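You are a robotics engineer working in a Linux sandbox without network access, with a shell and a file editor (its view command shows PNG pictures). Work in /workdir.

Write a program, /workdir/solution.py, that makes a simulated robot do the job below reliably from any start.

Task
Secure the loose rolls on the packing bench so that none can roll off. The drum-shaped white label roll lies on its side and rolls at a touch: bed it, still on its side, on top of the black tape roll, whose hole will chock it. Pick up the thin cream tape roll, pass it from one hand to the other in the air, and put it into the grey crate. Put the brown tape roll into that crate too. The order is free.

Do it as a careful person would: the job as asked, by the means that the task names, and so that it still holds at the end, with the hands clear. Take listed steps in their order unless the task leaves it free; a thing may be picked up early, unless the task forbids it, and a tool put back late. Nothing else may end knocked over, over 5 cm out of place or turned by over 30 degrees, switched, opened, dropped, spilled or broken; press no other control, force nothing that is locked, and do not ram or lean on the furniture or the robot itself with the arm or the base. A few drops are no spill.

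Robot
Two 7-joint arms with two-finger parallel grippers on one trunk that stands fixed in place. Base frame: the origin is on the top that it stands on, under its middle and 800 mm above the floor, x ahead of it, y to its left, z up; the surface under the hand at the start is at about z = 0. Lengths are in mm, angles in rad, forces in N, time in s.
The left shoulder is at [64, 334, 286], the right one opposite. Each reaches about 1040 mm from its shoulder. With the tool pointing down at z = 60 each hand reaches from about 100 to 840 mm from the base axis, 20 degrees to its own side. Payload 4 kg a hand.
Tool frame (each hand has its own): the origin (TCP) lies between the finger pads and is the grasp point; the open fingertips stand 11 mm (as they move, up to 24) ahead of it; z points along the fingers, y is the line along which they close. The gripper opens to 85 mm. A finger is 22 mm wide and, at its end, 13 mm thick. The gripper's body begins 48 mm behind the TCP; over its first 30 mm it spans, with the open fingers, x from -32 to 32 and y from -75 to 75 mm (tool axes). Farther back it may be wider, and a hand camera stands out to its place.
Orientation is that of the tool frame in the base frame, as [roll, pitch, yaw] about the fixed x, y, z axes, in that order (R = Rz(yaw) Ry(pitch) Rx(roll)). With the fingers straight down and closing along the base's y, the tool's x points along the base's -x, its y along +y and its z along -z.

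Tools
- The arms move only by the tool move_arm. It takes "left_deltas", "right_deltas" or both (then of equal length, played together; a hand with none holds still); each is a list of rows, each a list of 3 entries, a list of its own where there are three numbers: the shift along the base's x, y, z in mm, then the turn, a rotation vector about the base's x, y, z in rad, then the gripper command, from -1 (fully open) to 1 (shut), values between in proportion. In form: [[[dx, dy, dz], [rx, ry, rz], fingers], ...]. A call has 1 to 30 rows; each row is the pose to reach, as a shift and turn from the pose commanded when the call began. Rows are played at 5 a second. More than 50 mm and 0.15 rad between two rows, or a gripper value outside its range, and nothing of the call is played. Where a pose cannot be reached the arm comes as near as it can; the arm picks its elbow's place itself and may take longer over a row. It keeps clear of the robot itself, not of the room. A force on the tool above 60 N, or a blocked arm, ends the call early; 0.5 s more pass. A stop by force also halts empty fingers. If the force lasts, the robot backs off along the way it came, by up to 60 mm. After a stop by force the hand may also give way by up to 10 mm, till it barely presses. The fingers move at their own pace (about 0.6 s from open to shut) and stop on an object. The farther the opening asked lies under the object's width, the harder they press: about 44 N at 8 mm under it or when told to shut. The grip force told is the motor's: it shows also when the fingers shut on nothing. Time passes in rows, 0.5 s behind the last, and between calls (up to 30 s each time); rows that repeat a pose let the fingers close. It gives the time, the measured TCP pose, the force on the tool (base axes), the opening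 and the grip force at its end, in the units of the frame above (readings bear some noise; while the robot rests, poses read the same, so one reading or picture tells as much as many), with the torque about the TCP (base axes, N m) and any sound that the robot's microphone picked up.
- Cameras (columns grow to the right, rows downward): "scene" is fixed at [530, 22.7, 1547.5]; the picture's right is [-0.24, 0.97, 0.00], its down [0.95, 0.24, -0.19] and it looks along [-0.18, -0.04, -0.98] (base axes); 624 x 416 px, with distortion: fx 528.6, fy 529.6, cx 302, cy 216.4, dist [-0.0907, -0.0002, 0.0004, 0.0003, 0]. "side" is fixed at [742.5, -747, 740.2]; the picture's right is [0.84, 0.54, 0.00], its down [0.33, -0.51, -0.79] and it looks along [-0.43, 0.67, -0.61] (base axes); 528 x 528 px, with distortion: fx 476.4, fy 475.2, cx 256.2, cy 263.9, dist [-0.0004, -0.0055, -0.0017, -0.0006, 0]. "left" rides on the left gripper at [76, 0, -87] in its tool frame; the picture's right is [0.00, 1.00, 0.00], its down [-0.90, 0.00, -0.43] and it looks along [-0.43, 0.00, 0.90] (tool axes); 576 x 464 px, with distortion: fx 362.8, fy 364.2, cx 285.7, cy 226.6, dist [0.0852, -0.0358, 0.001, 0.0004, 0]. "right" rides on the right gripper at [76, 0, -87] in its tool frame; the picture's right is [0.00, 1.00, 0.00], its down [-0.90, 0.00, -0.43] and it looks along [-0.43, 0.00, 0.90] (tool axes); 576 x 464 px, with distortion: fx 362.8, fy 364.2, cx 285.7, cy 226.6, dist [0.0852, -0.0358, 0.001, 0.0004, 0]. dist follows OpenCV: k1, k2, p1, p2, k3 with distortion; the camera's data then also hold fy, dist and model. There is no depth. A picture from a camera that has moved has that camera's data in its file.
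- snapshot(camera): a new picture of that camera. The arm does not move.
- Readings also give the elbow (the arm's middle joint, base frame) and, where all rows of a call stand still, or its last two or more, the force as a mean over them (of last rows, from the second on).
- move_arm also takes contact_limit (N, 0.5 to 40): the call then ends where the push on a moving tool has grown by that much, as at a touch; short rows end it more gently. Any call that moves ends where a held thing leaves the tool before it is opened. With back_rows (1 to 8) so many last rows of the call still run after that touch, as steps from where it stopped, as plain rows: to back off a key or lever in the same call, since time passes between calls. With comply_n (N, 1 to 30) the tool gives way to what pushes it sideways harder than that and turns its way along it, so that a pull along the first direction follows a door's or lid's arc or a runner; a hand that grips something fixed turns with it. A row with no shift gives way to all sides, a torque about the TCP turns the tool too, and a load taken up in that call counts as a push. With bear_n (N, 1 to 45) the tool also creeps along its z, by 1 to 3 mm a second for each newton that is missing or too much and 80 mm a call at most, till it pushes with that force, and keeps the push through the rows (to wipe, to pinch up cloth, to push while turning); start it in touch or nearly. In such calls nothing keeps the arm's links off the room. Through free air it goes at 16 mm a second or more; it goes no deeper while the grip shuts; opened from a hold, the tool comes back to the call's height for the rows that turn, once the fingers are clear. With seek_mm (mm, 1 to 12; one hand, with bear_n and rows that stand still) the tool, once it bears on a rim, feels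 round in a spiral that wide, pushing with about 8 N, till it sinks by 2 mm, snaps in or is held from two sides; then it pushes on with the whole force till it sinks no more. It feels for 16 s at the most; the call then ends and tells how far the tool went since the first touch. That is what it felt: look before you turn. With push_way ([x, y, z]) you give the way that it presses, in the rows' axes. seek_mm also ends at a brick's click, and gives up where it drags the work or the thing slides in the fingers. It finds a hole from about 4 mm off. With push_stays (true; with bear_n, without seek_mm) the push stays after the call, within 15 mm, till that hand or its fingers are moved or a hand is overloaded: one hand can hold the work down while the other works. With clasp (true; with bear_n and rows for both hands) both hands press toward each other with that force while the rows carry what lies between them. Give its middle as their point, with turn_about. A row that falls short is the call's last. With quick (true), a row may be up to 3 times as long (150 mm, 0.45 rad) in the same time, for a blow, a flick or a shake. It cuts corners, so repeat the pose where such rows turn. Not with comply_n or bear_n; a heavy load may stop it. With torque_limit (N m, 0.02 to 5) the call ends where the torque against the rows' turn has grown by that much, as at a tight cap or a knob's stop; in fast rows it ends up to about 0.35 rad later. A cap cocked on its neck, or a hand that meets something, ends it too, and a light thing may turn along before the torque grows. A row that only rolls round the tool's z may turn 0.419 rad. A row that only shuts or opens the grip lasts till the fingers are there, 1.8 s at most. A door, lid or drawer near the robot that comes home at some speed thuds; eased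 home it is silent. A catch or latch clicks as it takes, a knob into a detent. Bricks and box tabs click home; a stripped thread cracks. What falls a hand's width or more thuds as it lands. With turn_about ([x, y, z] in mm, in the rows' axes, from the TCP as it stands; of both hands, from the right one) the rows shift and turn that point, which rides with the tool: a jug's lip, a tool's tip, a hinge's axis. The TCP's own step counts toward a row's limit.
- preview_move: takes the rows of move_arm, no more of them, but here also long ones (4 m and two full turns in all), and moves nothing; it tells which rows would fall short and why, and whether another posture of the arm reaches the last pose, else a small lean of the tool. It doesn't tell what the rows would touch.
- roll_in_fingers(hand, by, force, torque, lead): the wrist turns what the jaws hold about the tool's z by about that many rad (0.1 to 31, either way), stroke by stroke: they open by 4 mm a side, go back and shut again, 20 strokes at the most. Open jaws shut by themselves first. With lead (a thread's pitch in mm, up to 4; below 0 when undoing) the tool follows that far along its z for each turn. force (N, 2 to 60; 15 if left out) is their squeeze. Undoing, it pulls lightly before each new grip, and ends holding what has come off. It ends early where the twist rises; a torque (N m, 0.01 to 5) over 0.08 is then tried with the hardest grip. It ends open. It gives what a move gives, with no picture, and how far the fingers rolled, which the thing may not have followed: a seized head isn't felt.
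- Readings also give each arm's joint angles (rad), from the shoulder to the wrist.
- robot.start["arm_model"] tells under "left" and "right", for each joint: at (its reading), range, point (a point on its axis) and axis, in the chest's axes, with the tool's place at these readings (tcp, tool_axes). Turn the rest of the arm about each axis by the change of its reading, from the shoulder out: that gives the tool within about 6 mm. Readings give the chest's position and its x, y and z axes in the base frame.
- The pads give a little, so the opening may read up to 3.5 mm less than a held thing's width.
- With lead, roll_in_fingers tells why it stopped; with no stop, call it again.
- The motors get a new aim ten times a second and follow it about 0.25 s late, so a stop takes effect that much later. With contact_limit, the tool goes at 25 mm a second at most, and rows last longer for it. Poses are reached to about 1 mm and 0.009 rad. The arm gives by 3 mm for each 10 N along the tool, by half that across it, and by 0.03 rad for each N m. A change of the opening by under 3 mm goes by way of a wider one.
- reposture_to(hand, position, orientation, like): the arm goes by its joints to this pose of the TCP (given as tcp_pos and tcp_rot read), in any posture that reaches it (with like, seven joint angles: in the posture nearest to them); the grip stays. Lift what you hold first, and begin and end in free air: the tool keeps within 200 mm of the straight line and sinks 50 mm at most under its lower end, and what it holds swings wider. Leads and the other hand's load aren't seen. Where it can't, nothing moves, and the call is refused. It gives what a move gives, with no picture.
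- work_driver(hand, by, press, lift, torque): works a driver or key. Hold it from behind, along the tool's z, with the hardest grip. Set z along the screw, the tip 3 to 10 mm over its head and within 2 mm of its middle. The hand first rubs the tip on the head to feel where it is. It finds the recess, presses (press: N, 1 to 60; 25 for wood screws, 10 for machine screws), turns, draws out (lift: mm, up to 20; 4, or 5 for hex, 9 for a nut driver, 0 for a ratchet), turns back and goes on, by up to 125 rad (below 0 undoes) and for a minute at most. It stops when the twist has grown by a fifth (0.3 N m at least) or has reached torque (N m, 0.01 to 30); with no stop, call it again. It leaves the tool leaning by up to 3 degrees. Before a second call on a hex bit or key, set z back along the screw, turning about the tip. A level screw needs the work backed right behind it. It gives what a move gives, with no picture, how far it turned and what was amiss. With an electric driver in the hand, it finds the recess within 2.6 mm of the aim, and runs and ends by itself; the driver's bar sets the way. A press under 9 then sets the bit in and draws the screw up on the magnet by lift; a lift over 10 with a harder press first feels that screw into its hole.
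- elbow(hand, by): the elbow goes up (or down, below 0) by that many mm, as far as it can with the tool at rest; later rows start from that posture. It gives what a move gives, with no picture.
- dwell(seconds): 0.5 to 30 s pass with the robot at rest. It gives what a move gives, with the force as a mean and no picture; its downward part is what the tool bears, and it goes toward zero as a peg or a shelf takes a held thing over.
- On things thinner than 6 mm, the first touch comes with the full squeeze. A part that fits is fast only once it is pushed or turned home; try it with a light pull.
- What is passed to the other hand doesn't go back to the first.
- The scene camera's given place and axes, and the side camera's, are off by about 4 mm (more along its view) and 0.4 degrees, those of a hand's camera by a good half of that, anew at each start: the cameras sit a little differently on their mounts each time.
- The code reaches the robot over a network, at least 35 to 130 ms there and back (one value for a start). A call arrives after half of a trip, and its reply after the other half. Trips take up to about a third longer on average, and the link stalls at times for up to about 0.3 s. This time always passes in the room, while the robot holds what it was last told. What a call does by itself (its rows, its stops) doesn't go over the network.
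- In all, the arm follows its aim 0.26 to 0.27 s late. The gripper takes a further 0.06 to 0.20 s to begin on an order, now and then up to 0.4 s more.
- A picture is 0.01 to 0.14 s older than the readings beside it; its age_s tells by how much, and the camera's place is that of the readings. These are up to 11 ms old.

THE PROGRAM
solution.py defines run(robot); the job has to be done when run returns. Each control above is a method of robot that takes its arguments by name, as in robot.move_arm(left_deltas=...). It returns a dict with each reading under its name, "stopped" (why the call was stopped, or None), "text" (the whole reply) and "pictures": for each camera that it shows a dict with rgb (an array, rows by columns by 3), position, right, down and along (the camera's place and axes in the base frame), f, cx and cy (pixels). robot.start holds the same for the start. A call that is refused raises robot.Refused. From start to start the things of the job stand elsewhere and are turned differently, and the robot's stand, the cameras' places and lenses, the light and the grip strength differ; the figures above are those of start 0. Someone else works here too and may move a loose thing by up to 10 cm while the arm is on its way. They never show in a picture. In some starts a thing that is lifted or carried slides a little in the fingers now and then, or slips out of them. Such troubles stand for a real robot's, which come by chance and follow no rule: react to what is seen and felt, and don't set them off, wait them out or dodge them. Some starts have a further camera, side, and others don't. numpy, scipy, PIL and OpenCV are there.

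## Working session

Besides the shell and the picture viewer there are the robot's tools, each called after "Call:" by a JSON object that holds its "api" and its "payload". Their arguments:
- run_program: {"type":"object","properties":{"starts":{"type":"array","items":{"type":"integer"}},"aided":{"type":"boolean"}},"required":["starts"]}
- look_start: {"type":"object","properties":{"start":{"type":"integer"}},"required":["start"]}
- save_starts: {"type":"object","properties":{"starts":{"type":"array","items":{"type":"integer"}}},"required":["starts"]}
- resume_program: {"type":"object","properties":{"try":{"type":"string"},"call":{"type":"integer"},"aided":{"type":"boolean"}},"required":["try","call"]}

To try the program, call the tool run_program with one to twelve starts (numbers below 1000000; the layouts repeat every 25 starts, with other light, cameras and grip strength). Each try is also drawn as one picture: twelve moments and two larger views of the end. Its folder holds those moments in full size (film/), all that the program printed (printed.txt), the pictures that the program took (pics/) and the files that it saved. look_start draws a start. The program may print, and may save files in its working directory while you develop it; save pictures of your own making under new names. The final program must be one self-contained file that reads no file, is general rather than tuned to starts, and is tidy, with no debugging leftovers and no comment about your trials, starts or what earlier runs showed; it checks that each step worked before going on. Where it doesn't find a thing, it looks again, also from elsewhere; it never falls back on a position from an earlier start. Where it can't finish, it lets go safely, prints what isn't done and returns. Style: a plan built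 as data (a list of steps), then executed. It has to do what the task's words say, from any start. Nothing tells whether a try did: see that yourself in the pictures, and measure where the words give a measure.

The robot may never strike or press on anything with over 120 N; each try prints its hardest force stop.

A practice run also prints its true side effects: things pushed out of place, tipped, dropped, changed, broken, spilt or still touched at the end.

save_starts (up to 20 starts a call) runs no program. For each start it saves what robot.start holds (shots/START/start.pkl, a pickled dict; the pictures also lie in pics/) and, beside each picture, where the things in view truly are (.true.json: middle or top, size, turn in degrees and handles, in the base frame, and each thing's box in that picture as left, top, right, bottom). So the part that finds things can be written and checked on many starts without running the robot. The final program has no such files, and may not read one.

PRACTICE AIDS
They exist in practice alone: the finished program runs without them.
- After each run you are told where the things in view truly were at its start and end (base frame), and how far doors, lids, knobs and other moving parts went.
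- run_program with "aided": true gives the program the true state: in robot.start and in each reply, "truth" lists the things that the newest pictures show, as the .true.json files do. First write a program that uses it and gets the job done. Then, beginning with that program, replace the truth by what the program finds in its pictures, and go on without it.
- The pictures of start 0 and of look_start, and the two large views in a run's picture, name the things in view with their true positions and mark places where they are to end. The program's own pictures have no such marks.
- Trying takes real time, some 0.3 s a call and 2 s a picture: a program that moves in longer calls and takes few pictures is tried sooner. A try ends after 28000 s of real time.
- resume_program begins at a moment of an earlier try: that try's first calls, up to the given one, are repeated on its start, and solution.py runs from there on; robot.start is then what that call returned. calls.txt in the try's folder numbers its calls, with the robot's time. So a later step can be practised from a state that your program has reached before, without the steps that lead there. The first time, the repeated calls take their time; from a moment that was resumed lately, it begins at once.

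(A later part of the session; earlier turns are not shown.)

```bash
cd /workdir/dev && cat p3_arm.py p4_cell.py
```

```text
# ---------------------------------------------------------------------------- arm and hand

OPEN = 85.0
# Angles kept from the joints' ends, by choice and at the least; the third keeps the elbow up.
ROOMY = np.array([0.45, 0.3, 2.35, 0.08, 0.45, 0.12, 0.45])
TIGHT = np.array([0.1, 0.1, 1.85, 0.03, 0.1, 0.05, 0.1])
SWIVELS = (0.0, 0.5, -0.5)  # twists of the upper arm that are tried


def fingertip(opening):
    """How far the fingertips stand ahead of the TCP."""
    return np.sqrt(57.0 ** 2 - (opening / 2 - 5.2) ** 2) - 32.1


def finger_balls(opening):
    """Spheres (x, y, z, radius) that cover the fingers, in tool axes."""
    half, tip = opening / 2, fingertip(opening)
    pad = [(5, half + 6, tip - z, 6.5) for z in (6.5, 15, 24, 33)]
    return np.array([(sx * x, sy * y, z, r) for (x, y, z, r), sx, sy in product(pad, (-1, 1), (-1, 1))])


def body_balls(opening):
    """Spheres that cover the finger links, the gripper's body, its camera and the wrist."""
    half, tip = opening / 2, fingertip(opening)
    joint, root = np.array([half + 23, tip - 51]), np.array([57.0 + 0.06 * opening, -66 - 0.22 * opening])
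    links = [(7, half + 9, tip - 45, 9)] + [(6, *(joint + s * (root - joint)), 11) for s in (0, 0.33, 0.67, 1)]
    links += [(8, 36, -82, 24), (8, 12, -82, 24)]
    paired = [(sx * x, sy * y, z, r) for (x, y, z, r), sx, sy in product(links, (-1, 1), (-1, 1))]
    mounted = [(83, y, -100, 21) for y in (-6, 6)] + [(52, 0, -115, 16)] + [(55, y, -152, 23) for y in (-26, 0, 26)]
    mounted += [(-39, y, z, 17) for y, z in product((-10, 10), (-94, -112))]
    wrist = [(0, 0, -z, 43) for z in (112, 140, 170, 200, 230, 260)] + [(0, 0, -305, 60)]
    return np.array(paired + mounted + wrist)


def carried(balls, poses):
    """Spheres given in tool axes, placed at each of some poses."""
    poses = np.reshape(poses, (-1, 4, 4))
    centres = np.einsum("pij,bj->pbi", poses[:, :3, :3], balls[:, :3]) + poses[:, None, :3, 3]
    return np.column_stack([centres.reshape(-1, 3), np.tile(balls[:, 3], len(poses))])


class Arm:
    """The kinematics of one arm."""

    def __init__(self, start, side):
        model = start["arm_model"][side]
        chest = make_pose(start["chest position"], np.array(start["chest axes"]).T)
        self.zero, self.range = np.array(model["at"]), np.array(model["range"])
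        self.points = transform(chest, np.array(model["point"]))
        self.axes = unit(np.array(model["axis"]) @ chest[:3, :3].T)
        self.tool = chest @ make_pose(model["tcp"], np.array(model["tool_axes"]).T)
        self.wrist = np.linalg.norm(self.points[5] - self.tool[:3, 3])

    def forward(self, joints):
        """The tool's pose, a point on each joint's axis, and the axes."""
        turn, shift = np.eye(3), np.zeros(3)
        points, axes = np.empty((2, 7, 3))
        for i, change in enumerate(joints - self.zero):
            points[i], axes[i] = turn @ self.points[i] + shift, turn @ self.axes[i]
            turn = turn @ rotation(self.axes[i] * change)
            shift = points[i] - turn @ self.points[i]
        return make_pose(shift, turn) @ self.tool, points, axes

    def _step(self, joints, goal, drift):
        pose, points, axes = self.forward(joints)
        jacobian = np.vstack([np.cross(axes, pose[:3, 3] - points).T / 1000, axes.T])
        error = np.append((goal[:3, 3] - pose[:3, 3]) / 1000, rotvec(goal[:3, :3] @ pose[:3, :3].T))
        change = drift + jacobian.T @ np.linalg.solve(jacobian @ jacobian.T + 1e-5 * np.eye(6),
                                                      error - jacobian @ drift)
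        return joints + change * min(1.0, 0.4 / max(np.abs(change).max(), 1e-9)), np.linalg.norm(error)

    def room(self, joints):
        return np.minimum(joints - self.range[:, 0], self.range[:, 1] - joints)

    def follow(self, joints, poses, margin):
        """The postures that the controller goes through along poses, or None if one is out of reach."""
        postures = []
        for pose in poses:
            for _ in range(3):
                joints, error = self._step(joints, pose, np.zeros(7))
            if error > 0.002 or np.any(self.room(joints) < margin):
                return None
            postures.append(joints)
        return postures

    def posture(self, pose, swivel):
        """An elbow-up posture for a pose, with the upper arm twisted by about this angle."""
        out = backed(pose, self.wrist)[:3, 3] - self.points[0]
        joints = np.array([np.arctan2(out[1], out[0]) * self.axes[0, 2], 0.5, 0, 1.5, 0, 1.1, 0])
        for strength in [0.5] * 30 + [0.0] * 3:
            joints, _ = self._step(joints, pose, strength * (swivel - joints[2]) * np.eye(7)[2])
        return (joints + np.pi) % TURN - np.pi

    def stretch(self, pose):
        """Distance from the shoulder to the wrist."""
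        return np.linalg.norm(backed(pose, self.wrist)[:3, 3] - self.points[1])

    def spans(self, pose):
        return 262 < self.stretch(pose) < 722

    def leaned(self, pose, angle):
        """The pose with its fingers tipped away from the shoulder."""
        hinge = unit(np.cross(pose[:3, 3] - self.points[1], UP))
        return make_pose(pose[:3, 3], rotation(angle * hinge) @ pose[:3, :3])

    def lifted(self, pose, height):
        """The pose raised to at least this height, leaned if the arm would have to stretch out."""
        if height <= pose[2, 3]:
            return pose
        poses = [self.leaned(shifted(pose, (height - pose[2, 3]) * UP), lean * DEG) for lean in (0, 10, 20, 30)]
        return next((pose for pose in poses if self.stretch(pose) < 695), poses[-1])

    def balls(self, joints):
        """Spheres that cover the upper arm and the forearm."""
        points = self.forward(joints)[1]
        centres = np.concatenate([np.linspace(points[1], points[3], 8), np.linspace(points[3], points[5], 7)[1:]])
        return np.column_stack([centres, np.full(len(centres), 60.0)])

    def column(self):
        """Spheres that cover the arm's fixed foot."""
        return np.array([[*self.points[0, :2], z, 55.0] for z in np.linspace(0, self.points[1, 2], 7)])


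# ---------------------------------------------------------------------------- moving


class Setback(Exception):
    """Something went wrong that a fresh look and another try may mend."""


class Hand:
    """One arm with its gripper and camera, and what it holds (in tool axes)."""

    def __init__(self, start, side):
        self.side, self.arm = side, Arm(start, side)
        outward = np.sign(self.arm.points[0, 1])
        self.home = tool_pose([410, 400 * outward, 485], X * outward, -UP)
        self.outlook = make_pose(self.home[:3, 3], rotation(35 * DEG * outward * X) @ self.home[:3, :3])
        self.asked, self.load, self.width = OPEN, None, 0.0
        self.camera_offset, self.white = np.zeros(3), None
        self.read(start)

    def read(self, reply):
        axes = Rotation.from_euler("xyz", reply[f"{self.side}_tcp_rot"]).as_matrix()
        self.pose = make_pose(reply[f"{self.side}_tcp_pos"], axes)
        self.joints = np.array(reply[f"{self.side}_joint angles"], float)
        self.opening = float(reply[f"{self.side}_opening"])

    def row(self, pose):
        """The row of move_arm that leads to a pose."""
        return [(pose[:3, 3] - self.pose[:3, 3]).tolist(), rotvec(pose[:3, :3] @ self.pose[:3, :3].T).tolist(),
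                1 - 2 * self.asked / OPEN]

    def shape(self, opening):
        """Spheres that cover the hand and its load, in tool axes."""
        return np.vstack([finger_balls(opening), body_balls(opening)] + ([self.load.balls()] if self.load else []))

    def balls(self):
        """Spheres that cover the hand and the whole arm as they stand."""
        hand = carried(np.vstack([finger_balls(self.opening), body_balls(self.opening)]), self.pose)
        return np.vstack([hand, self.arm.balls(self.joints), self.arm.column()])

    def held(self):
        """The load in the base frame."""
        return self.load and self.load.moved(self.pose)


@dataclass(eq=False)
class Option:
    """A pose to travel to, with the poses that the hand must be able to go through from there."""
    cost: float
    hand: Hand
    poses: list
    opening: float = OPEN  # taken on arrival, if the hand is empty


class Mover:
    """Plans and plays moves that keep clear of what is known."""
    CRUISE, HIGH, MARGIN = 290.0, 440.0, 15.0
    MAST = np.array([[*point, 60.0] for point in np.linspace([0, 0, 0], [-120, 0, 900], 16)])

    def __init__(self, robot):
        self.robot = robot
        self.hands = self.left, self.right = Hand(robot.start, "left"), Hand(robot.start, "right")
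        self.rolls, self.crate, self.carton = {}, None, None
        self.last_place = {}
        self.doubt = 0  # grows with setbacks in a row, so that other options get their turn
        self.random = np.random.default_rng(0)

    def other(self, hand):
        return self.left if hand is self.right else self.right

    def nearest(self, point):
        return sorted(self.hands, key=lambda hand: np.linalg.norm(hand.arm.points[0] - point))

    def holder(self, kind):
        return next((hand for hand in self.hands if hand.load and hand.load.kind is kind), None)

    def floor(self, point):
        return Crate.FLOOR if self.crate and self.crate.outside(point, Crate.INNER) < 0 else 0.0

    def clearance(self, hand, balls, poses=np.eye(4), skip=None):
        """For each pose, the least distance from these spheres to the things and to the rest of the robot."""
        placed = carried(balls, poses)
        points = placed[:, :3]
        other = self.other(hand)
        robot = np.vstack([other.balls(), self.MAST])
        distance = (cdist(points, robot[:, :3]) - robot[:, 3]).min(1)
        rolls = [roll for roll in (other.held(), *self.rolls.values()) if roll and roll.kind is not skip]
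        for solid in filter(None, [self.crate, self.carton, *rolls]):
            distance = np.minimum(distance, solid.distance(points))
        return (distance - placed[:, 3]).reshape(-1, len(balls)).min(1)

    # ---- playing

    def take(self, reply):
        """Takes in the readings of a reply; a held roll that has left the fingers is a setback."""
        for hand in self.hands:
            hand.read(reply)
        for hand in self.hands:
            if hand.load and hand.opening < hand.width - 5:
                hand.read(self.robot.dwell(seconds=1))
                if hand.opening < 8:
                    roll, hand.load = hand.held(), None
                    self.last_place[roll.kind] = roll.centre
                    self.set_fingers(hand, hand.width + 10)
                    raise Setback(f"the {roll.kind.name} slipped out of the {hand.side} hand")
                hand.width = hand.opening
        return reply

    def wait(self, seconds):
        self.take(self.robot.dwell(seconds=seconds))

    def play(self, hand, poses, **limits):
        """Moves through poses; tells whether a touch or a stop ended it early."""
        for first in range(0, len(poses), 30):
            part = poses[first:first + 30]
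            rows = {f"{hand.side}_deltas": [hand.row(pose) for pose in part]}
            if self.take(self.robot.move_arm(**rows, **limits))["stopped"]:
                return True
            if not close(hand.pose, part[-1], 8, 4 * DEG):
                raise Setback(f"the {hand.side} arm fell short")
        return False

    def move(self, hand, *corners, step=30.0):
        if self.play(hand, through([hand.pose, *corners], step)):
            raise Setback(f"the {hand.side} arm was stopped")

    def feel(self, hand, *corners, force=4.0, step=4.0):
        """Moves slowly until a touch; tells whether there was one."""
        return self.play(hand, through([hand.pose, *corners], step), contact_limit=force)

    def set_fingers(self, hand, opening):
        hand.asked = float(np.clip(opening, 0, OPEN))
        self.play(hand, [hand.pose])

    def _travel(self, hand, route):
        """Plays a route: lists of poses, and (pose, posture) pairs that are reached by the joints."""
        for leg in route:
            if isinstance(leg, tuple):
                pose, joints = leg
                reply = self.robot.reposture_to(hand=hand.side, position=pose[:3, 3].tolist(), like=joints.tolist(),
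                                                orientation=roll_pitch_yaw(pose[:3, :3]).tolist())
                stopped = self.take(reply)["stopped"]
            else:
                stopped = self.play(hand, leg)
            if stopped:
                raise Setback(f"the {hand.side} arm was stopped on its way")

    # ---- planning

    def choose(self, options, purpose):
        """Travels to the cheapest option that can be reached, and returns it."""
        trials = [(option.cost + extra + 8 * self.doubt * self.random.random(), option, margin, planners)
                  for option in options if all(map(option.hand.arm.spans, option.poses))
                  for extra, margin, planners in ((0, ROOMY, [self._by_line]), (3, ROOMY, [self._by_joints]),
                                                  (22, TIGHT, [self._by_line, self._by_joints]))]
        for _, option, margin, planners in sorted(trials, key=lambda trial: trial[0])[:1200]:
            hand, goal = option.hand, option.poses[0]
            if not any(self._onward(option, hand.arm.posture(goal, swivel), margin) for swivel in SWIVELS):
                continue
            for route in chain.from_iterable(planner(option, margin) for planner in planners):
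                with suppress(self.robot.Refused):
                    self._travel(hand, route)
                    if not hand.load and abs(hand.asked - option.opening) > 1:
                        self.set_fingers(hand, option.opening)
                    return option
                break
        raise Setback(f"no clear way to {purpose}")

    def park(self, hand):
        if not close(hand.pose, hand.home, 10, 5 * DEG):
            self.choose([Option(0, hand, [hand.home])], "the rest pose")

    def _legs(self, hand, corners, spin=0.0):
        """Straight legs through corners; the extra turn is made on the one that turns most."""
        pairs = [(a, b) for a, b in zip(corners, corners[1:]) if not close(a, b, 0.5, 0.005)]
        turning = max(pairs, key=lambda pair: gap(*pair)[::-1], default=None)
        return [between(*pair, 30.0 if hand.load else 42.0, spin * (pair is turning)) for pair in pairs]

    def _hand_free(self, hand, poses):
        """Whether hand and load keep their distance on the way, as far as its ends allow."""
        room = self.clearance(hand, hand.shape(hand.opening), np.array(poses))
        return room.min() >= min(self.MARGIN, room[0] - 1, max(room[-1] - 1, 2))

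    def _arm_free(self, hand, postures):
        links = np.vstack([hand.arm.balls(joints) for joints in postures[::-2]])
        return self.clearance(hand, links)[0] > 10 and links[:, 2].min() > 170

    def _onward(self, option, joints, margin):
        """Whether the arm can go through the option's poses from this posture."""
        postures = option.hand.arm.follow(joints, option.poses[:1] + through(option.poses, 50.0), margin)
        return bool(postures) and self._arm_free(option.hand, postures)

    def _by_line(self, option, margin):
        """Routes of straight lines, directly or over the things."""
        hand, arm, start, goal = option.hand, option.hand.arm, option.hand.pose, option.poses[0]
        yaw = rotvec(goal[:3, :3] @ start[:3, :3].T)[2]
        spins = [0.0] + [-TURN * np.sign(yaw)] * bool(abs(yaw) > 2.0)
        for spin, height in product(spins, (0, self.CRUISE, self.HIGH)):
            legs = self._legs(hand, [start, arm.lifted(start, height), arm.lifted(goal, height), goal], spin)
            poses = [start] + sum(legs, [])
            if self._hand_free(hand, poses):
                postures = arm.follow(hand.joints, poses, np.minimum(margin, arm.room(hand.joints) - 0.05))
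                if (postures and self._arm_free(hand, postures) and self._onward(option, postures[-1], margin)
                        and self._previewed(hand, poses + through(option.poses))):
                    yield legs

    def _by_joints(self, option, margin):
        """Routes that rise, swing the joints to an elbow-up posture, and sink."""
        hand, arm, goal = option.hand, option.hand.arm, option.poses[0]
        for height, swivel in product((self.CRUISE + 40, self.HIGH), SWIVELS):
            before, after = arm.lifted(hand.pose, height), arm.lifted(goal, height)
            up, down = self._legs(hand, [hand.pose, before]), self._legs(hand, [after, goal])
            arrival = arm.posture(after, swivel)
            rising = arm.follow(hand.joints, [hand.pose] + sum(up, []), 0.0)
            sinking = arm.follow(arrival, [after] + sum(down, []), margin)
            if rising and sinking and self._onward(option, sinking[-1], margin):
                postures = rising + list(np.linspace(rising[-1], arrival, 30)) + sinking
                poses = np.array([arm.forward(joints)[0] for joints in postures])
                swing = poses[len(rising):-len(sinking), :3, 3]
                direct = (cdist(swing, np.linspace(swing[0], swing[-1], 30)).min(1).max() < 180
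                          and swing[:, 2].min() > swing[[0, -1], 2].min() - 40)
                if direct and self._hand_free(hand, poses) and self._arm_free(hand, postures):
                    yield up + [(after, arrival)] + down

    def _previewed(self, hand, poses):
        """Whether the robot itself finds these poses within reach."""
        rows, turn = [], np.zeros(3)
        for index in np.unique(np.linspace(0, len(poses) - 1, 30).astype(int)):
            shift, plain, fingers = hand.row(poses[index])
            turns = [plain + k * TURN * unit(np.array(plain)) for k in (0, -1, 1)]
            turn = turns[np.linalg.norm(turns - turn, axis=1).argmin()]
            rows.append([shift, turn.tolist(), fingers])
        with suppress(self.robot.Refused):
            return "fall short" not in self.robot.preview_move(**{f"{hand.side}_deltas": rows})["text"]
        return False
```

```bash
cd /workdir/dev && cat p5_look.py; cat probe.py; cat build.sh
```

```text
# ---------------------------------------------------------------------------- looking

FOUND = 0.3  # least score of a fit that is believed
BENCH = np.array([450.0, 0.0]), np.array([450.0, 700.0])  # middle and half sizes of the region searched
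NEARBY = 130.0  # a roll that has been moved is first searched for within this distance


def rest_tilt(kind):
    return np.pi / 2 if kind is LABEL else 0.0


def believed(fit):
    return fit if fit and fit.score > FOUND else None


class Observer(Mover):
    """Keeps what is known about the rolls, the crate and the carton up to date."""

    def picture(self, camera):
        return self.robot.snapshot(camera=camera)["pictures"][camera]

    def view(self, hand, picture=None):
        """A hand camera's view, less what its fingers cover."""
        fingers = np.vstack([finger_balls(hand.opening), body_balls(hand.opening)[:20]]) + [0, 0, 0, 3]
        return View(picture or self.picture(hand.side), carried(fingers, hand.pose), hand.white,
                    hand.pose[:3, :3] @ hand.camera_offset)

    def scene(self):
        return View(self.picture("scene"), np.vstack([hand.balls() for hand in self.hands] + [self.MAST]))

    def calibrate(self, hand):
        """Measures where the camera sits and how the bench looks in it; returns its view."""
        for shift in (0, 60, -60):
            if shift:
                self.move(hand, shifted(hand.home, shift * X))
            picture = self.picture(hand.side)
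            offset, score = camera_offset(View(picture), hand.pose, OPEN)
            if score > FOUND:
                hand.camera_offset = offset
                break
        view = self.view(hand, picture)
        hand.white = view.white
        return view

    # ---- reading a view

    def resting(self, roll):
        """The roll laid exactly on its floor, if it very nearly lies so."""
        for axis in (UP, unit(roll.axis * [1, 1, 0])):
            level = replace(roll, axis=axis)
            height = self.floor(roll.centre) + level.drop
            if abs(axis @ roll.axis) > np.cos(4 * DEG) and -12 < roll.centre[2] - height < 8:
                return replace(level, centre=np.append(roll.centre[:2], height))
        return roll

    def possible(self, roll):
        """Whether a fit lies neither in the bench, nor in the crate's wall, nor in another roll."""
        balls = roll.balls()
        solids = [other for kind, other in self.rolls.items() if kind is not roll.kind] + [self.crate]
        room = [np.mean(np.sort(solid.distance(balls[:, :3]) - balls[:, 3])[:4]) for solid in solids]
        return roll.centre[2] - roll.drop > -12 and min(room) > -8

    def spot(self, view, kind, middle, reach, thorough=False):
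        """The roll in a view, lying as usual or, if need be, in any other way."""
        def likeliest(fits):
            return believed(best(filter(self.possible, fits)))

        usual = rest_tilt(kind)
        fit = likeliest(search_roll(view, kind, middle, reach, usual))
        if thorough and kind is not BLACK and not (fit and fit.score > FOUND + 0.1):
            others = [(np.pi / 2 - usual, 0.0), (usual, 0.0), (usual, 28.0), (usual, 48.0)]
            others += [(tilt * DEG, 0.0) for tilt in (20, 45, 70)]
            odd = likeliest(chain.from_iterable(search_roll(view, kind, middle, reach, tilt, floor, free=True)
                                                for tilt, floor in others))
            fit = odd if odd and (not fit or odd.score > fit.score + 0.04) else fit
        return fit and self.resting(fit)

    def in_sight(self, view, roll):
        points = roll.balls()[:, :3]
        covered = any(other.distance(points + 30 * UP).min() < 0 for other in self.rolls.values()
                      if other.centre[2] > roll.centre[2] + 20)
        return not covered and np.mean(view.shows(points) & ~self.crate.hides(view.position, points)) > 0.8

    def refit(self, view, roll, needed=0.6):
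        """The fit at the known place; a roll that rests on its floor is taken to keep its tilt."""
        loose = self.resting(roll) is roll
        return fit_roll(view, roll, 3.0, 3.0 if loose else 1.5, 4 * DEG * loose, needed)

    def refresh(self, view, skip=None):
        """Corrects the places of the crate and of the rolls that this view shows well."""
        if view.shows(crate_outline(self.crate.centre[None], self.crate.axis[None], 10)[0]).mean() > 0.4:
            fit = believed(fit_crate(view, self.crate, 3.0, needed=0.4))
            self.crate = fit or believed(search_crate(view, self.crate.centre[:2], NEARBY)) or self.crate
        for kind, roll in list(self.rolls.items()):
            if kind is not skip and self.in_sight(view, roll):
                fit = believed(self.refit(view, roll)) or self.spot(view, kind, roll.centre[:2], NEARBY)
                self.rolls[kind] = self.resting(fit or roll)

    def locate(self, view, roll, needed=0.6):
        """A close look at a roll that is expected here or nearby; it is a setback if it is gone."""
        self.refresh(view, skip=roll.kind)
        fit = self.refit(view, roll, needed)
        if fit.score < FOUND + 0.1:
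            fit = believed(best([fit, self.spot(view, roll.kind, roll.centre[:2], NEARBY, fit.score < FOUND)]))
        if not fit:
            self.forget(roll.kind)
            raise Setback(f"the {roll.kind.name} is not where it was seen")
        self.rolls[roll.kind] = self.resting(fit)
        return self.rolls[roll.kind]

    def sight(self, view, roll, needed=0.6):
        """A close look at a roll; it is a setback if it is not in its known place."""
        fit = self.locate(view, roll, needed)
        if not fit.near(roll, 10, 8 * DEG):
            raise Setback(f"the {roll.kind.name} has moved")
        return fit

    def in_air(self, view, roll):
        """A held roll's fit, which may have slid in the fingers; None if it is not seen."""
        fits = []
        for shift, tip in ((2.5, 3), (7.0, 9), (12.0, 18)):
            fits.append(fit_roll(view, roll, shift, shift, tip * DEG, needed=0.35))
            if fits[-1].score > FOUND + 0.1:
                break
        return believed(best(fits))

    def check_load(self, hand):
        """Measures how the load lies in the fingers; returns the view past it."""
        view = self.view(hand)
        fit = self.in_air(view, hand.held())
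        if fit:
            hand.load = fit.moved(np.linalg.inv(hand.pose))
        return view.past(hand.held())

    # ---- searching

    def look_with(self, hand, target, distance, ahead=-17 * DEG):
        """A view of a point from above, with the point at this angle from the tool's z."""
        seen = np.array([76 + distance * np.sin(ahead), 0, distance * np.cos(ahead) - 87])
        options = []
        for yaw, lean in product(np.arange(0, TURN, 30 * DEG), (0, 20, -20, 40)):
            centred = hand.arm.leaned(tool_pose(target, heading(yaw), -UP), lean * DEG)
            pose = shifted(centred, -centred[:3, :3] @ seen)
            options.append(Option(0.5 * abs(lean) + 4 * gap(pose, hand.pose)[1], hand, [pose]))
        self.choose(options, "a lookout")
        self.wait(1)
        return self.view(hand)

    def sweep(self, hints):
        """Views from an empty hand of these places, then of the whole bench from its middle outward."""
        for place in chain(hints, (place[::-1] for place in product((-200, 150, -500, 500), (450, 200, 700)))):
            target = np.array([place[0], place[1], 0.0])
            for hand in (hand for hand in self.nearest(target) if not hand.load):
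                with suppress(Setback):
                    self.park(self.other(hand))
                    yield self.look_with(hand, target, 600.0)
                    break

    def find_crate(self, scene):
        hint = search_crate(scene, *BENCH)
        for view in self.sweep([hint.centre] if hint else []):
            self.crate = believed(search_crate(view, *BENCH))
            if self.crate:
                return
        raise Setback("the crate was not found")

    def look_into_crate(self):
        view = next(self.sweep([self.crate.centre]), None)
        if not view:
            raise Setback("no clear way to look into the crate")
        self.refresh(view)
        return view

    def _hints(self, kind):
        """Where a roll was last, then where the scene camera takes it to be."""
        if kind in self.last_place:
            yield self.last_place[kind]
        for hand in self.hands:
            self.park(hand)
        fit = self.spot(self.scene(), kind, *BENCH, thorough=True)
        if fit:
            yield fit.centre

    def find(self, kind):
        """The roll's place, searched for from several sides if it is not known."""
        if kind not in self.rolls:
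            self.wait(2)
            for view in self.sweep(self._hints(kind)):
                self.refresh(view)
                fit = self.spot(view, kind, *BENCH, thorough=True)
                if fit:
                    self.rolls[kind] = fit
                    break
            else:
                raise Setback(f"the {kind.name} was not found")
        return self.rolls[kind]

    def forget(self, kind):
        if kind in self.rolls:
            self.last_place[kind] = self.rolls.pop(kind).centre




# ======== development probe ========
import pickle as _pk, time as _tm, builtins as _bi, traceback as _tb
np.set_printoptions(precision=1, suppress=True, linewidth=170)
_NAMES={CREAM:'masking tape',BROWN:'parcel tape roll',BLACK:'duct tape',LABEL:'label roll'}
_LOG=[]
def _log(*a): _LOG.append(' '.join(str(x) for x in a)); open('log.txt','a').write(_LOG[-1]+'\n')
def print(*a):
    _log(*a)
    if 'setback' in a[0] or 'done' in a[0]: _bi.print(*a)
class _Spy:
    def __init__(s,r):
        s.r=r; s.start=r.start; s.Refused=r.Refused; s.truth={}; s.n=0; s.last=r.start; s.t=0; s.note(r.start); s.work=None
        _pk.dump(dict(r.start),open('start.pkl','wb'))
    def note(s,rep):
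        if 'clock' in rep: s.last=rep; s.t=rep['clock']
        for x in rep.get('truth') or []:
            if 'cardboard' in x['name']: continue
            o=s.truth.get(x['name']); s.truth[x['name']]=x
            held=s.n and s.work and any(h.load and _NAMES[h.load.kind]==x['name'] for h in s.work.hands)
            if o and not held and 'size' in x and np.linalg.norm(np.subtract(o['centre'],x['centre']))>(3 if x['name'] in _NAMES.values() else 1.5): _log(f'      T {s.t} #{s.n} {x["name"]} {o["centre"]} -> {x["centre"]} yaw {x["yaw"]} tilt {x["tilt"]}')
    def __getattr__(s,name):
        f=getattr(s.r,name)
        def g(**k):
            s.n+=1
            try: rep=f(**k)
            except s.Refused as e: _log('      REFUSED',name,e); raise
            s.note(rep)
            if name=='snapshot':
                w=s.work
                _pk.dump(dict(pic={a:b for a,b in rep['pictures'][k['camera']].items()},truth=rep.get('truth'),cam=k['camera'],by=[x.name for x in _tb.extract_stack()[-7:-1]],
                    hands={h.side:dict(pose=h.pose,opening=h.opening,joints=h.joints,off=h.camera_offset,white=h.white,load=h.load and (h.load.kind.name,h.load.centre,h.load.axis)) for h in w.hands},
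                    rolls={q.name:(r.centre,r.axis) for q,r in w.rolls.items()},crate=w.crate and (w.crate.centre,w.crate.axis)),open(f's{s.n:03d}_{k["camera"]}.pkl','wb'))
            elif name in('move_arm','reposture_to'):
                h=k.get('hand') or ('left' if 'left_deltas' in k else 'right')
                _log(f'      m #{s.n} t{s.t} {name[:4]} {h[0]} {np.array(rep[h+"_tcp_pos"]).round().astype(int)} o{rep[h+"_opening"]} F{np.array(rep[h+"_contact_force"])} q{np.array(rep[h+"_joint angles"])}',(rep['stopped'] or '')[:75],[f'{a}:{b}' for a,b in rep.items() if 'sound' in a or 'hear' in a or 'micro' in a] or '')
            elif name=='preview_move' and 'short' in rep['text']: _log('      preview',rep['text'][:200])
            return rep
        return g
def _err(spy,fit):
    t=spy.truth.get(_NAMES[fit.kind]); 
    return f'{fit.kind.name[:5]} s{fit.score:.2f} c{fit.centre} tilt{fit.tilt/DEG:.1f} yaw{np.degrees(np.arctan2(fit.axis[1],fit.axis[0]))%180:.0f}'+(f' ERR{fit.centre-t["centre"]} T({t["yaw"]%180:.0f},{t["tilt"]})' if t and spy.start.get('truth') else '')
def _wrap(cls,name,show):
    f=getattr(cls,name)
    def g(self,*a,**k):
        t=_tm.process_time(); r=f(self,*a,**k); show(self,r,_tm.process_time()-t,a); return r
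    setattr(cls,name,g)
for _n in('spot','in_air','locate'):
    _wrap(Observer,_n,lambda w,r,t,a,n=_n:_log(f'    {n} #{w.robot.n} {t:.1f}s',_err(w.robot,r) if r else ('None',getattr(a[1],'kind',a[1]).name)))
_wrap(Observer,'check_load',lambda w,r,t,a:_log(f'    load {a[0].side} {a[0].load.kind.name[:5]} {a[0].load.centre} {np.degrees(a[0].load.axis)}'))
_wrap(Mover,'choose',lambda w,r,t,a:_log(f'    chose {a[1]}: {r.hand.side} cost {r.cost:.0f} {t:.1f}s slant {slant(r.poses[-1])/DEG:.0f} x{r.poses[-1][:3,0]}'))
_wrap(Observer,'find_crate',lambda w,r,t,a:_log(f'    crate s{w.crate.score:.2f}',w.crate.centre,np.degrees(np.arctan2(w.crate.axis[1],w.crate.axis[0])).round(1),w.robot.truth.get('weighing tote',{}).get('centre'),[h.camera_offset for h in w.hands],[h.white for h in w.hands]))
_init=Worker.__init__
def _i(self,robot): _init(self,robot); robot.work=self
Worker.__init__=_i
_run=run
def run(robot):
    _run(_Spy(robot)); _log('cpu',round(_tm.process_time()))

_fc=find_carton
def find_carton(views):
    c=_fc(views); m=c.reach==0; g=Carton.grid(); _log('    carton',(g[m][:,:2].min(0),g[m][:,:2].max(0),m.sum()) if m.any() else None); np.save('carton.npy',m); return c
#!/bin/bash
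cd /workdir/dev; cat p1_*.py p2_*.py p3_*.py p4_*.py p5_*.py p6_*.py > lib.py
if [ "$1" = clean ]; then cp lib.py ../solution.py; else cat lib.py probe.py $1 > ../solution.py; fi
python3 -c "import ast;ast.parse(open('/workdir/solution.py').read())" && wc -l ../solution.py
```

```bash
cd /workdir/dev && cat p6_job.py
```

```text
# ---------------------------------------------------------------------------- handling

HOVER = 105.0  # distance from a grip at which the first close look is taken
CHOCK = 12.0  # the label roll is longer than the hole is wide: set off by this much, one end sinks into it


@dataclass(eq=False)
class Grip:
    """Where to close on a roll, how wide it is there, and how deep the fingers reach past it."""
    cost: float
    pose: np.ndarray
    width: float
    depth: float

    @property
    def opening(self):
        return min(self.width + 26, OPEN)


def wall_grips(roll):
    """One finger in the hole and one outside, from either face."""
    kind = roll.kind
    inner = np.sqrt(kind.hole ** 2 - 11 ** 2)
    width = kind.radius - inner
    for face, lean, side in product((1, -1), (0, 14, -14, 28, -28, 42, -42), (1, -1)):
        depth = min(kind.length - 2.5, 32) - 11 * abs(np.sin(lean * DEG))
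        for out in circle(0, roll.axis, 1, 24):
            pointing = rotation(lean * DEG * out) @ (-face * roll.axis)
            tips = roll.centre + (inner + width / 2) * out + face * (kind.length / 2 - depth) * roll.axis
            pose = tool_pose(tips - fingertip(width) * pointing, side * out, pointing)
            yield Grip(0.9 * abs(lean), pose, width, depth + 0.2 * abs(lean))


def face_grips(roll):
    """A finger on each face of a tape roll, across its rim."""
    kind = roll.kind
    for out, side in product(circle(0, roll.axis, 1, 24), (1, -1)):
        tips = roll.centre + (kind.radius - 28) * out
        yield Grip(30, tool_pose(tips + fingertip(kind.length) * out, side * roll.axis, -out), kind.length, 28)


def girth_grips(roll):
    """Across the full diameter."""
    leans = [(0, 0), (10, 0), (-10, 0), (20, 0), (-20, 0), (48, -26), (-48, 26)]
    for out, (lean, along), side in product(circle(0, roll.axis, 1, 36), leans, (1, -1)):
        closing = side * np.cross(roll.axis, out)
        pointing = -np.cos(lean * DEG) * out + np.sin(lean * DEG) * roll.axis
        pose = tool_pose(roll.centre + along * roll.axis + 3 * pointing, closing, pointing)
        yield Grip(0.7 * abs(lean), pose, 2 * roll.kind.radius, 30)


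def grips(roll):
    return girth_grips(roll) if roll.kind is LABEL else chain(wall_grips(roll), face_grips(roll))


def slant(pose):
    """Angle of the fingers from straight down."""
    return np.arccos(np.clip(-pose[2, 2], -1, 1))


def tightness(room):
    return 2.0 * np.maximum(0, 22 - room)


def carrying(load, centre, axis, count):
    """The tool poses that put a load's centre and axis here, at steps around that axis."""
    for sign, spin in product((1, -1), np.arange(count) * TURN / count):
        axes = rotation(spin * axis) @ aligning(load.axis, sign * axis)
        yield make_pose(centre - axes @ load.centre, axes)


def attitudes(load):
    """Tool poses, round a load at the origin, in which it may be let go.

    A tape roll that is held by its faces cannot be laid flat: it is let go aslant and tips over.
    """
    tilt = 55 * DEG if load.kind is not LABEL and abs(load.axis[1]) > 0.7 else rest_tilt(load.kind)
    axes = np.cos(tilt) * UP + np.sin(tilt) * heading(np.arange(0, TURN, 30 * DEG if tilt else TURN))
    return sorted((pose for axis in axes for pose in carrying(load, np.zeros(3), axis, 12)), key=slant)[:24 if tilt else 12]


def chocked(label, black):
    """Whether the label roll lies on its side on the black roll, with one end over the hole."""
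    offset = label.centre - black.centre
    along, aside = abs(offset @ unit(label.axis * [1, 1, 0])), abs(offset @ across(label.axis)[0])
    return bool(8 < along < 15.5 and aside < 6 and 52 < offset[2] < 72 and label.tilt > 78 * DEG)


class Worker(Observer):
    """The steps of the job, and what is known to be done."""

    def __init__(self, robot):
        super().__init__(robot)
        self.surveyed = self.inspected = False
        self.receiver = None  # the hand that the cream roll was passed to
        self.placed = set()  # the kinds that were seen to rest at their goals
        self.origins = {}

    def survey(self):
        """Takes both arms to their rest poses, calibrates the cameras and looks the bench over."""
        inner, outer = [], []
        for hand in self.hands:
            self.set_fingers(hand, OPEN)
            self.park(hand)
            inner.append(self.calibrate(hand))
            self.move(hand, hand.outlook)
            outer.append(self.view(hand))
            self.move(hand, hand.home)
        scene = self.scene()
        self.carton = find_carton([*inner, *outer, scene])
        self.find_crate(scene)
        for kind in KINDS:
            fit = best(self.spot(view, kind, *BENCH) for view in inner)
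            if fit:
                self.rolls[kind] = fit
        for kind in KINDS:
            with suppress(Setback):
                self.find(kind)
        self.surveyed = True

    # ---- gripping

    def grip_options(self, hand, roll, candidates):
        """The grips that keep the hand clear, as options with the grip that each stands for."""
        options = {}
        for grip in candidates:
            poses = np.array([backed(grip.pose, distance) for distance in (0, 25, 50, 75, HOVER)])
            if not (hand.arm.spans(poses[0]) and hand.arm.spans(poses[-1])):
                continue
            fingers, body = finger_balls(grip.opening), body_balls(grip.opening)
            low = carried(np.vstack([fingers, finger_balls(grip.width), body]), grip.pose)
            palm = carried(body, grip.pose)
            if ((low[:, 2] - low[:, 3]).min() < self.floor(roll.centre) + 1
                    or (roll.distance(palm[:, :3]) - palm[:, 3]).min() < 1):
                continue
            room = self.clearance(hand, np.vstack([fingers, body]), poses, skip=roll.kind).min()
            if room > 3:
                cost = grip.cost + tightness(room) + 4 * gap(hand.pose, grip.pose)[1]
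                options[Option(cost, hand, [poses[-1], poses[0]], grip.opening)] = grip
        return options

    def close_on(self, hand, roll, grip, sight):
        """From the hover pose: looks, comes nearer, looks again, feels its way in and closes."""
        goal = grip.pose
        for _ in range(2):
            seen = sight(self.view(hand), roll)
            goal, roll = roll.motion_to(seen) @ goal, seen
            self.move(hand, backed(goal, grip.depth + 12), step=20.0)
        if not self.feel(hand, goal):
            self.set_fingers(hand, 0)
            if abs(hand.opening - grip.width) < 6:
                held, miss = roll.moved(np.linalg.inv(hand.pose)), (np.linalg.inv(hand.pose) @ goal)[1, 3]
                hand.load, hand.width = replace(held, centre=held.centre - miss * Y), hand.opening
                return
            self.set_fingers(hand, grip.opening)
        self.move(hand, backed(hand.pose, 70), step=15.0)
        raise Setback(f"the fingers did not get round the {roll.kind.name}")

    def pick(self, kind):
        roll = self.find(kind)
        self.origins.setdefault(kind, roll.centre * [1, 1, 0])
        candidates = [replace(grip, cost=grip.cost + 0.5 * slant(grip.pose) / DEG)
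                      for grip in grips(roll) if slant(grip.pose) < 78 * DEG]
        hands = self.nearest(roll.centre)
        if kind is CREAM and self.receiver:
            hands = [self.receiver, self.other(self.receiver)]
        for hand in hands:
            self.park(self.other(hand))
            options = self.grip_options(hand, roll, candidates)
            with suppress(Setback):
                grip = options[self.choose(options, f"the {kind.name}")]
                break
        else:
            self.forget(kind)
            raise Setback(f"no clear way to the {kind.name}")
        self.close_on(hand, roll, grip, self.sight)
        self.forget(kind)
        self.inspected = False
        if kind is CREAM and hand is not self.receiver:
            self.receiver = None
        self.move(hand, backed(hand.pose, 20), step=8.0)
        self.move(hand, backed(hand.pose, 60), step=20.0)
        self.check_load(hand)

    def hand_over(self):
        """Holds the cream roll upright over the crate, where the other hand takes it by the far side of its wall."""
        giver = self.holder(CREAM)
        taker = self.other(giver)
        self.park(taker)
        towards = unit(taker.arm.points[0] - giver.arm.points[0])
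        options = []
        for ahead, height, yaw in product((0, 70, -70), (330, 390), (0, 20, -20)):
            centre = self.crate.centre + ahead * X - 40 * towards + height * UP
            for pose in carrying(giver.load, centre, rotation(yaw * DEG * UP) @ towards, 12):
                room = self.clearance(giver, giver.shape(giver.opening), pose)[0]
                if pose[:3, 2] @ towards > -0.3 and room > 20:
                    hanging = (pose[2, 3] - height) / 47
                    cost = 0.1 * abs(ahead) + 0.15 * (height - 330) + 0.3 * abs(yaw) - 6 * hanging
                    options.append(Option(cost + 4 * gap(giver.pose, pose)[1], giver, [pose, backed(pose, 70)]))
        self.choose(options, "the hand-over")
        self.check_load(giver)
        roll = giver.held()

        def sight(view, expected):
            fit = self.in_air(view, expected)
            if not fit:
                raise Setback("the cream tape roll is not seen in the other hand")
            giver.load = fit.moved(np.linalg.inv(giver.pose))
            if not fit.near(expected, 15, 12 * DEG):
                raise Setback("the cream tape roll has slid in the fingers")
            return fit

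        facing = [grip for grip in wall_grips(roll) if grip.pose[:3, 2] @ towards < -0.3]
        options = self.grip_options(taker, roll, facing)
        self.close_on(taker, roll, options[self.choose(options, "the held roll")], sight)
        giver.load, self.receiver = None, taker
        self.set_fingers(giver, giver.width + 24)
        self.move(giver, backed(giver.pose, 70), step=15.0)

    # ---- setting down

    def lower(self, hand, goal):
        """Feels the load down to its support; it is a setback if that is not at the expected height."""
        if not self.feel(hand, shifted(goal, -9 * UP), force=3.0) or hand.pose[2, 3] > goal[2, 3] + 12:
            self.move(hand, shifted(hand.pose, 50 * UP), step=15.0)
            raise Setback(f"the {hand.load.kind.name} did not come to rest where expected")

    def release(self, hand):
        roll, hand.load = hand.held(), None
        self.rolls[roll.kind] = self.resting(roll)
        self.set_fingers(hand, hand.width + 22)
        self.move(hand, backed(hand.pose, 24), step=6.0)
        self.move(hand, backed(hand.pose, 36), step=18.0)

    def set_down(self, hand, spots, headroom, purpose):
        """Sets the load down at the cheapest of some (cost, place) spots, coming from this high above it."""
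        def descent(goal):
            return [hand.arm.lifted(goal, goal[2, 3] + headroom), shifted(goal, 60 * UP), goal]

        load, options = hand.load, []
        shape = np.vstack([hand.shape(hand.opening), body_balls(min(hand.opening + 22, OPEN))])
        for (cost, place), attitude in product(spots, attitudes(load)):
            drop = load.moved(attitude).drop
            poses = descent(shifted(attitude, place + (self.floor(place) + drop) * UP))
            if all(map(hand.arm.spans, poses)):
                way = poses[:1] + through(poses, 60.0) + [backed(poses[-1], 60)]
                room = self.clearance(hand, shape, np.array(way)).min()
                cost += 1.5 * max(0, 30 - room) + drop + 0.5 * slant(attitude) / DEG + 4 * gap(hand.pose, poses[0])[1]
                if room > 4:
                    options.append(Option(cost, hand, poses))
        goal = self.choose(options, purpose).poses[-1]
        self.refresh(self.check_load(hand))
        goal = goal @ np.linalg.inv(load.motion_to(hand.load))
        top, *corners = hand.pose, descent(goal)[1], shifted(goal, 18 * UP)
        if self.clearance(hand, hand.shape(hand.opening), np.array(through([top, *corners, goal]))).min() < 2:
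            raise Setback(f"the way down to {purpose} is no longer clear")
        if self.feel(hand, *corners, force=6.0, step=12.0):
            self.move(hand, top, step=15.0)
            raise Setback(f"something is in the way down to {purpose}")
        self.lower(hand, goal)
        self.release(hand)
        self.move(hand, shifted(hand.pose, 60 * UP))

    def stow(self, kind):
        """Sets a tape roll down on a free part of the crate's floor."""
        if self.doubt:
            self.look_into_crate()
        hand, crate = self.holder(kind), self.crate
        self.park(self.other(hand))
        spots = []
        for along, aside in product((-110, -80, -40, 0, 40, 80, 110), (-60, -30, 0, 30, 60)):
            place = crate.centre + along * crate.axis + aside * np.cross(UP, crate.axis)
            spots.append((0.05 * abs(abs(along) - 80) + 0.05 * abs(aside), place))
        self.set_down(hand, spots, Crate.HEIGHT + 45, "the crate's floor")
        with suppress(Setback):
            self.locate(self.view(hand), self.rolls[kind])
        self.check_stowed(kind)

    def check_stowed(self, kind):
        self.placed.discard(kind)
        if not self.crate.contains(self.find(kind)):
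            raise Setback(f"the {kind.name} is not in the crate")
        self.placed.add(kind)

    def bed(self):
        """Lays the label roll on the black roll so that one end sinks into the hole."""
        black, hand = self.rolls[BLACK], self.holder(LABEL)
        if black.tilt > 10 * DEG:
            self.forget(BLACK)
            raise Setback("the black tape roll does not lie flat")
        self.park(self.other(hand))
        load, options = hand.load, []
        for axis in heading(np.arange(0, TURN, 15 * DEG)):
            centre = black.centre + (BLACK.length / 2 + LABEL.radius) * UP + CHOCK * axis
            for goal in (pose for pose in carrying(load, centre, axis, 36) if slant(pose) < 52 * DEG):
                poses = [shifted(goal, 40 * UP), goal, backed(goal, 60)]
                room = self.clearance(hand, hand.shape(OPEN), np.array(poses), skip=BLACK).min()
                hides_black = goal[:3, 0] @ axis > 0
                cost = 0.6 * slant(goal) / DEG + 25 * hides_black + tightness(room) + 4 * gap(hand.pose, goal)[1]
                if room > 3:
                    options.append(Option(cost, hand, poses))
        goal = self.choose(options, "the black tape roll").poses[1]
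        for height in (18, 10):
            seen = self.sight(self.check_load(hand), black, needed=0.15)
            goal = black.motion_to(seen) @ goal @ np.linalg.inv(load.motion_to(hand.load))
            black, load = seen, hand.load
            self.move(hand, shifted(goal, height * UP), step=10.0)
        self.lower(hand, goal)
        try:
            black = self.sight(self.check_load(hand), black, needed=0.15)
            if not chocked(hand.held(), black):
                raise Setback("the label roll is not over the hole")
        except Setback:
            self.move(hand, shifted(hand.pose, 40 * UP), step=10.0)
            raise
        self.release(hand)
        self.check_bed(hand)

    def check_bed(self, hand):
        """Looks whether the label roll lies chocked on the black roll, and stays so."""
        self.placed.discard(LABEL)
        view = self.look_with(hand, self.rolls[LABEL].centre, 260.0, -24 * DEG)
        label = self.locate(view, self.rolls[LABEL])
        black = self.locate(view.past(label), self.rolls[BLACK], needed=0.25)
        if not chocked(label, black):
            raise Setback("the label roll lies askew on the black roll")
        self.placed.add(LABEL)

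    # ---- ending

    def inspect(self):
        """Looks once more at all that was put away."""
        view = self.look_into_crate()
        for kind in self.placed - {LABEL}:
            if not believed(self.refit(view, self.rolls[kind])):
                self.forget(kind)
            self.check_stowed(kind)
        if LABEL in self.placed:
            hand = self.nearest(self.rolls[LABEL].centre)[0]
            self.park(self.other(hand))
            self.check_bed(hand)
        self.inspected = True

    def withdraw(self):
        for hand in self.hands:
            self.park(hand)

    def withdrawn(self):
        return all(close(hand.pose, hand.home, 10, 5 * DEG) for hand in self.hands)

    def let_go(self):
        """Sets down whatever is held, at or near the place where it was first picked up."""
        for hand in self.hands:
            if hand.load:
                origin = self.origins[hand.load.kind]
                around = np.vstack([places(middle[:2], 120, 60) for middle in (origin, hand.pose[:, 3])])
                spots = [(0.2 * np.linalg.norm(place - origin), place) for place in around]
                self.set_down(hand, spots, 90.0, "a free place")


# ---------------------------------------------------------------------------- the plan


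@dataclass
class Step:
    """One step of the plan; it is taken when it is the first one whose result does not hold."""
    part: str
    name: str
    action: Callable
    holds: Callable
    tries: int = 9


def make_plan(work):
    def in_hand(kind):
        return lambda: work.holder(kind) or kind in work.placed

    def placed(kind):
        return lambda: kind in work.placed

    return [
        Step("all", "look the bench over", work.survey, lambda: work.surveyed, 3),
        Step("cream", "pick up the cream tape roll", lambda: work.pick(CREAM), in_hand(CREAM)),
        Step("cream", "pass the cream tape roll to the other hand", work.hand_over, lambda: work.receiver),
        Step("cream", "put the cream tape roll into the crate", lambda: work.stow(CREAM), placed(CREAM)),
        Step("brown", "pick up the brown tape roll", lambda: work.pick(BROWN), in_hand(BROWN)),
        Step("brown", "put the brown tape roll into the crate", lambda: work.stow(BROWN), placed(BROWN)),
        Step("label", "find the black tape roll", lambda: work.find(BLACK), lambda: BLACK in work.rolls, 4),
        Step("label", "pick up the label roll", lambda: work.pick(LABEL), in_hand(LABEL)),
        Step("label", "bed the label roll on the black tape roll", work.bed, placed(LABEL)),
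        Step("check", "check the result", work.inspect, lambda: work.inspected, 5),
        Step("clear", "take the hands clear", work.withdraw, work.withdrawn, 5),
    ]


def attempt(work, action):
    """Runs an action and tells whether it went through."""
    try:
        action()
        work.doubt = 0
    except (Setback, work.robot.Refused) as trouble:
        print(f"  setback: {trouble}")
        work.doubt += 1
    return not work.doubt


def run(robot):
    work = Worker(robot)
    plan, given_up = make_plan(work), set()
    while "all" not in given_up:
        step = next((step for step in plan if step.part not in given_up and not step.holds()), None)
        if step is None:
            break
        if step.tries:
            step.tries -= 1
            print(step.name)
            attempt(work, step.action)
        else:
            given_up.add(step.part)
        if step.part in given_up or work.doubt == 4:
            any(attempt(work, work.let_go) for _ in range(4))
    undone = [step.name for step in plan if not step.holds()]
    print("not done: " + "; ".join(undone) if undone else "all done")
```

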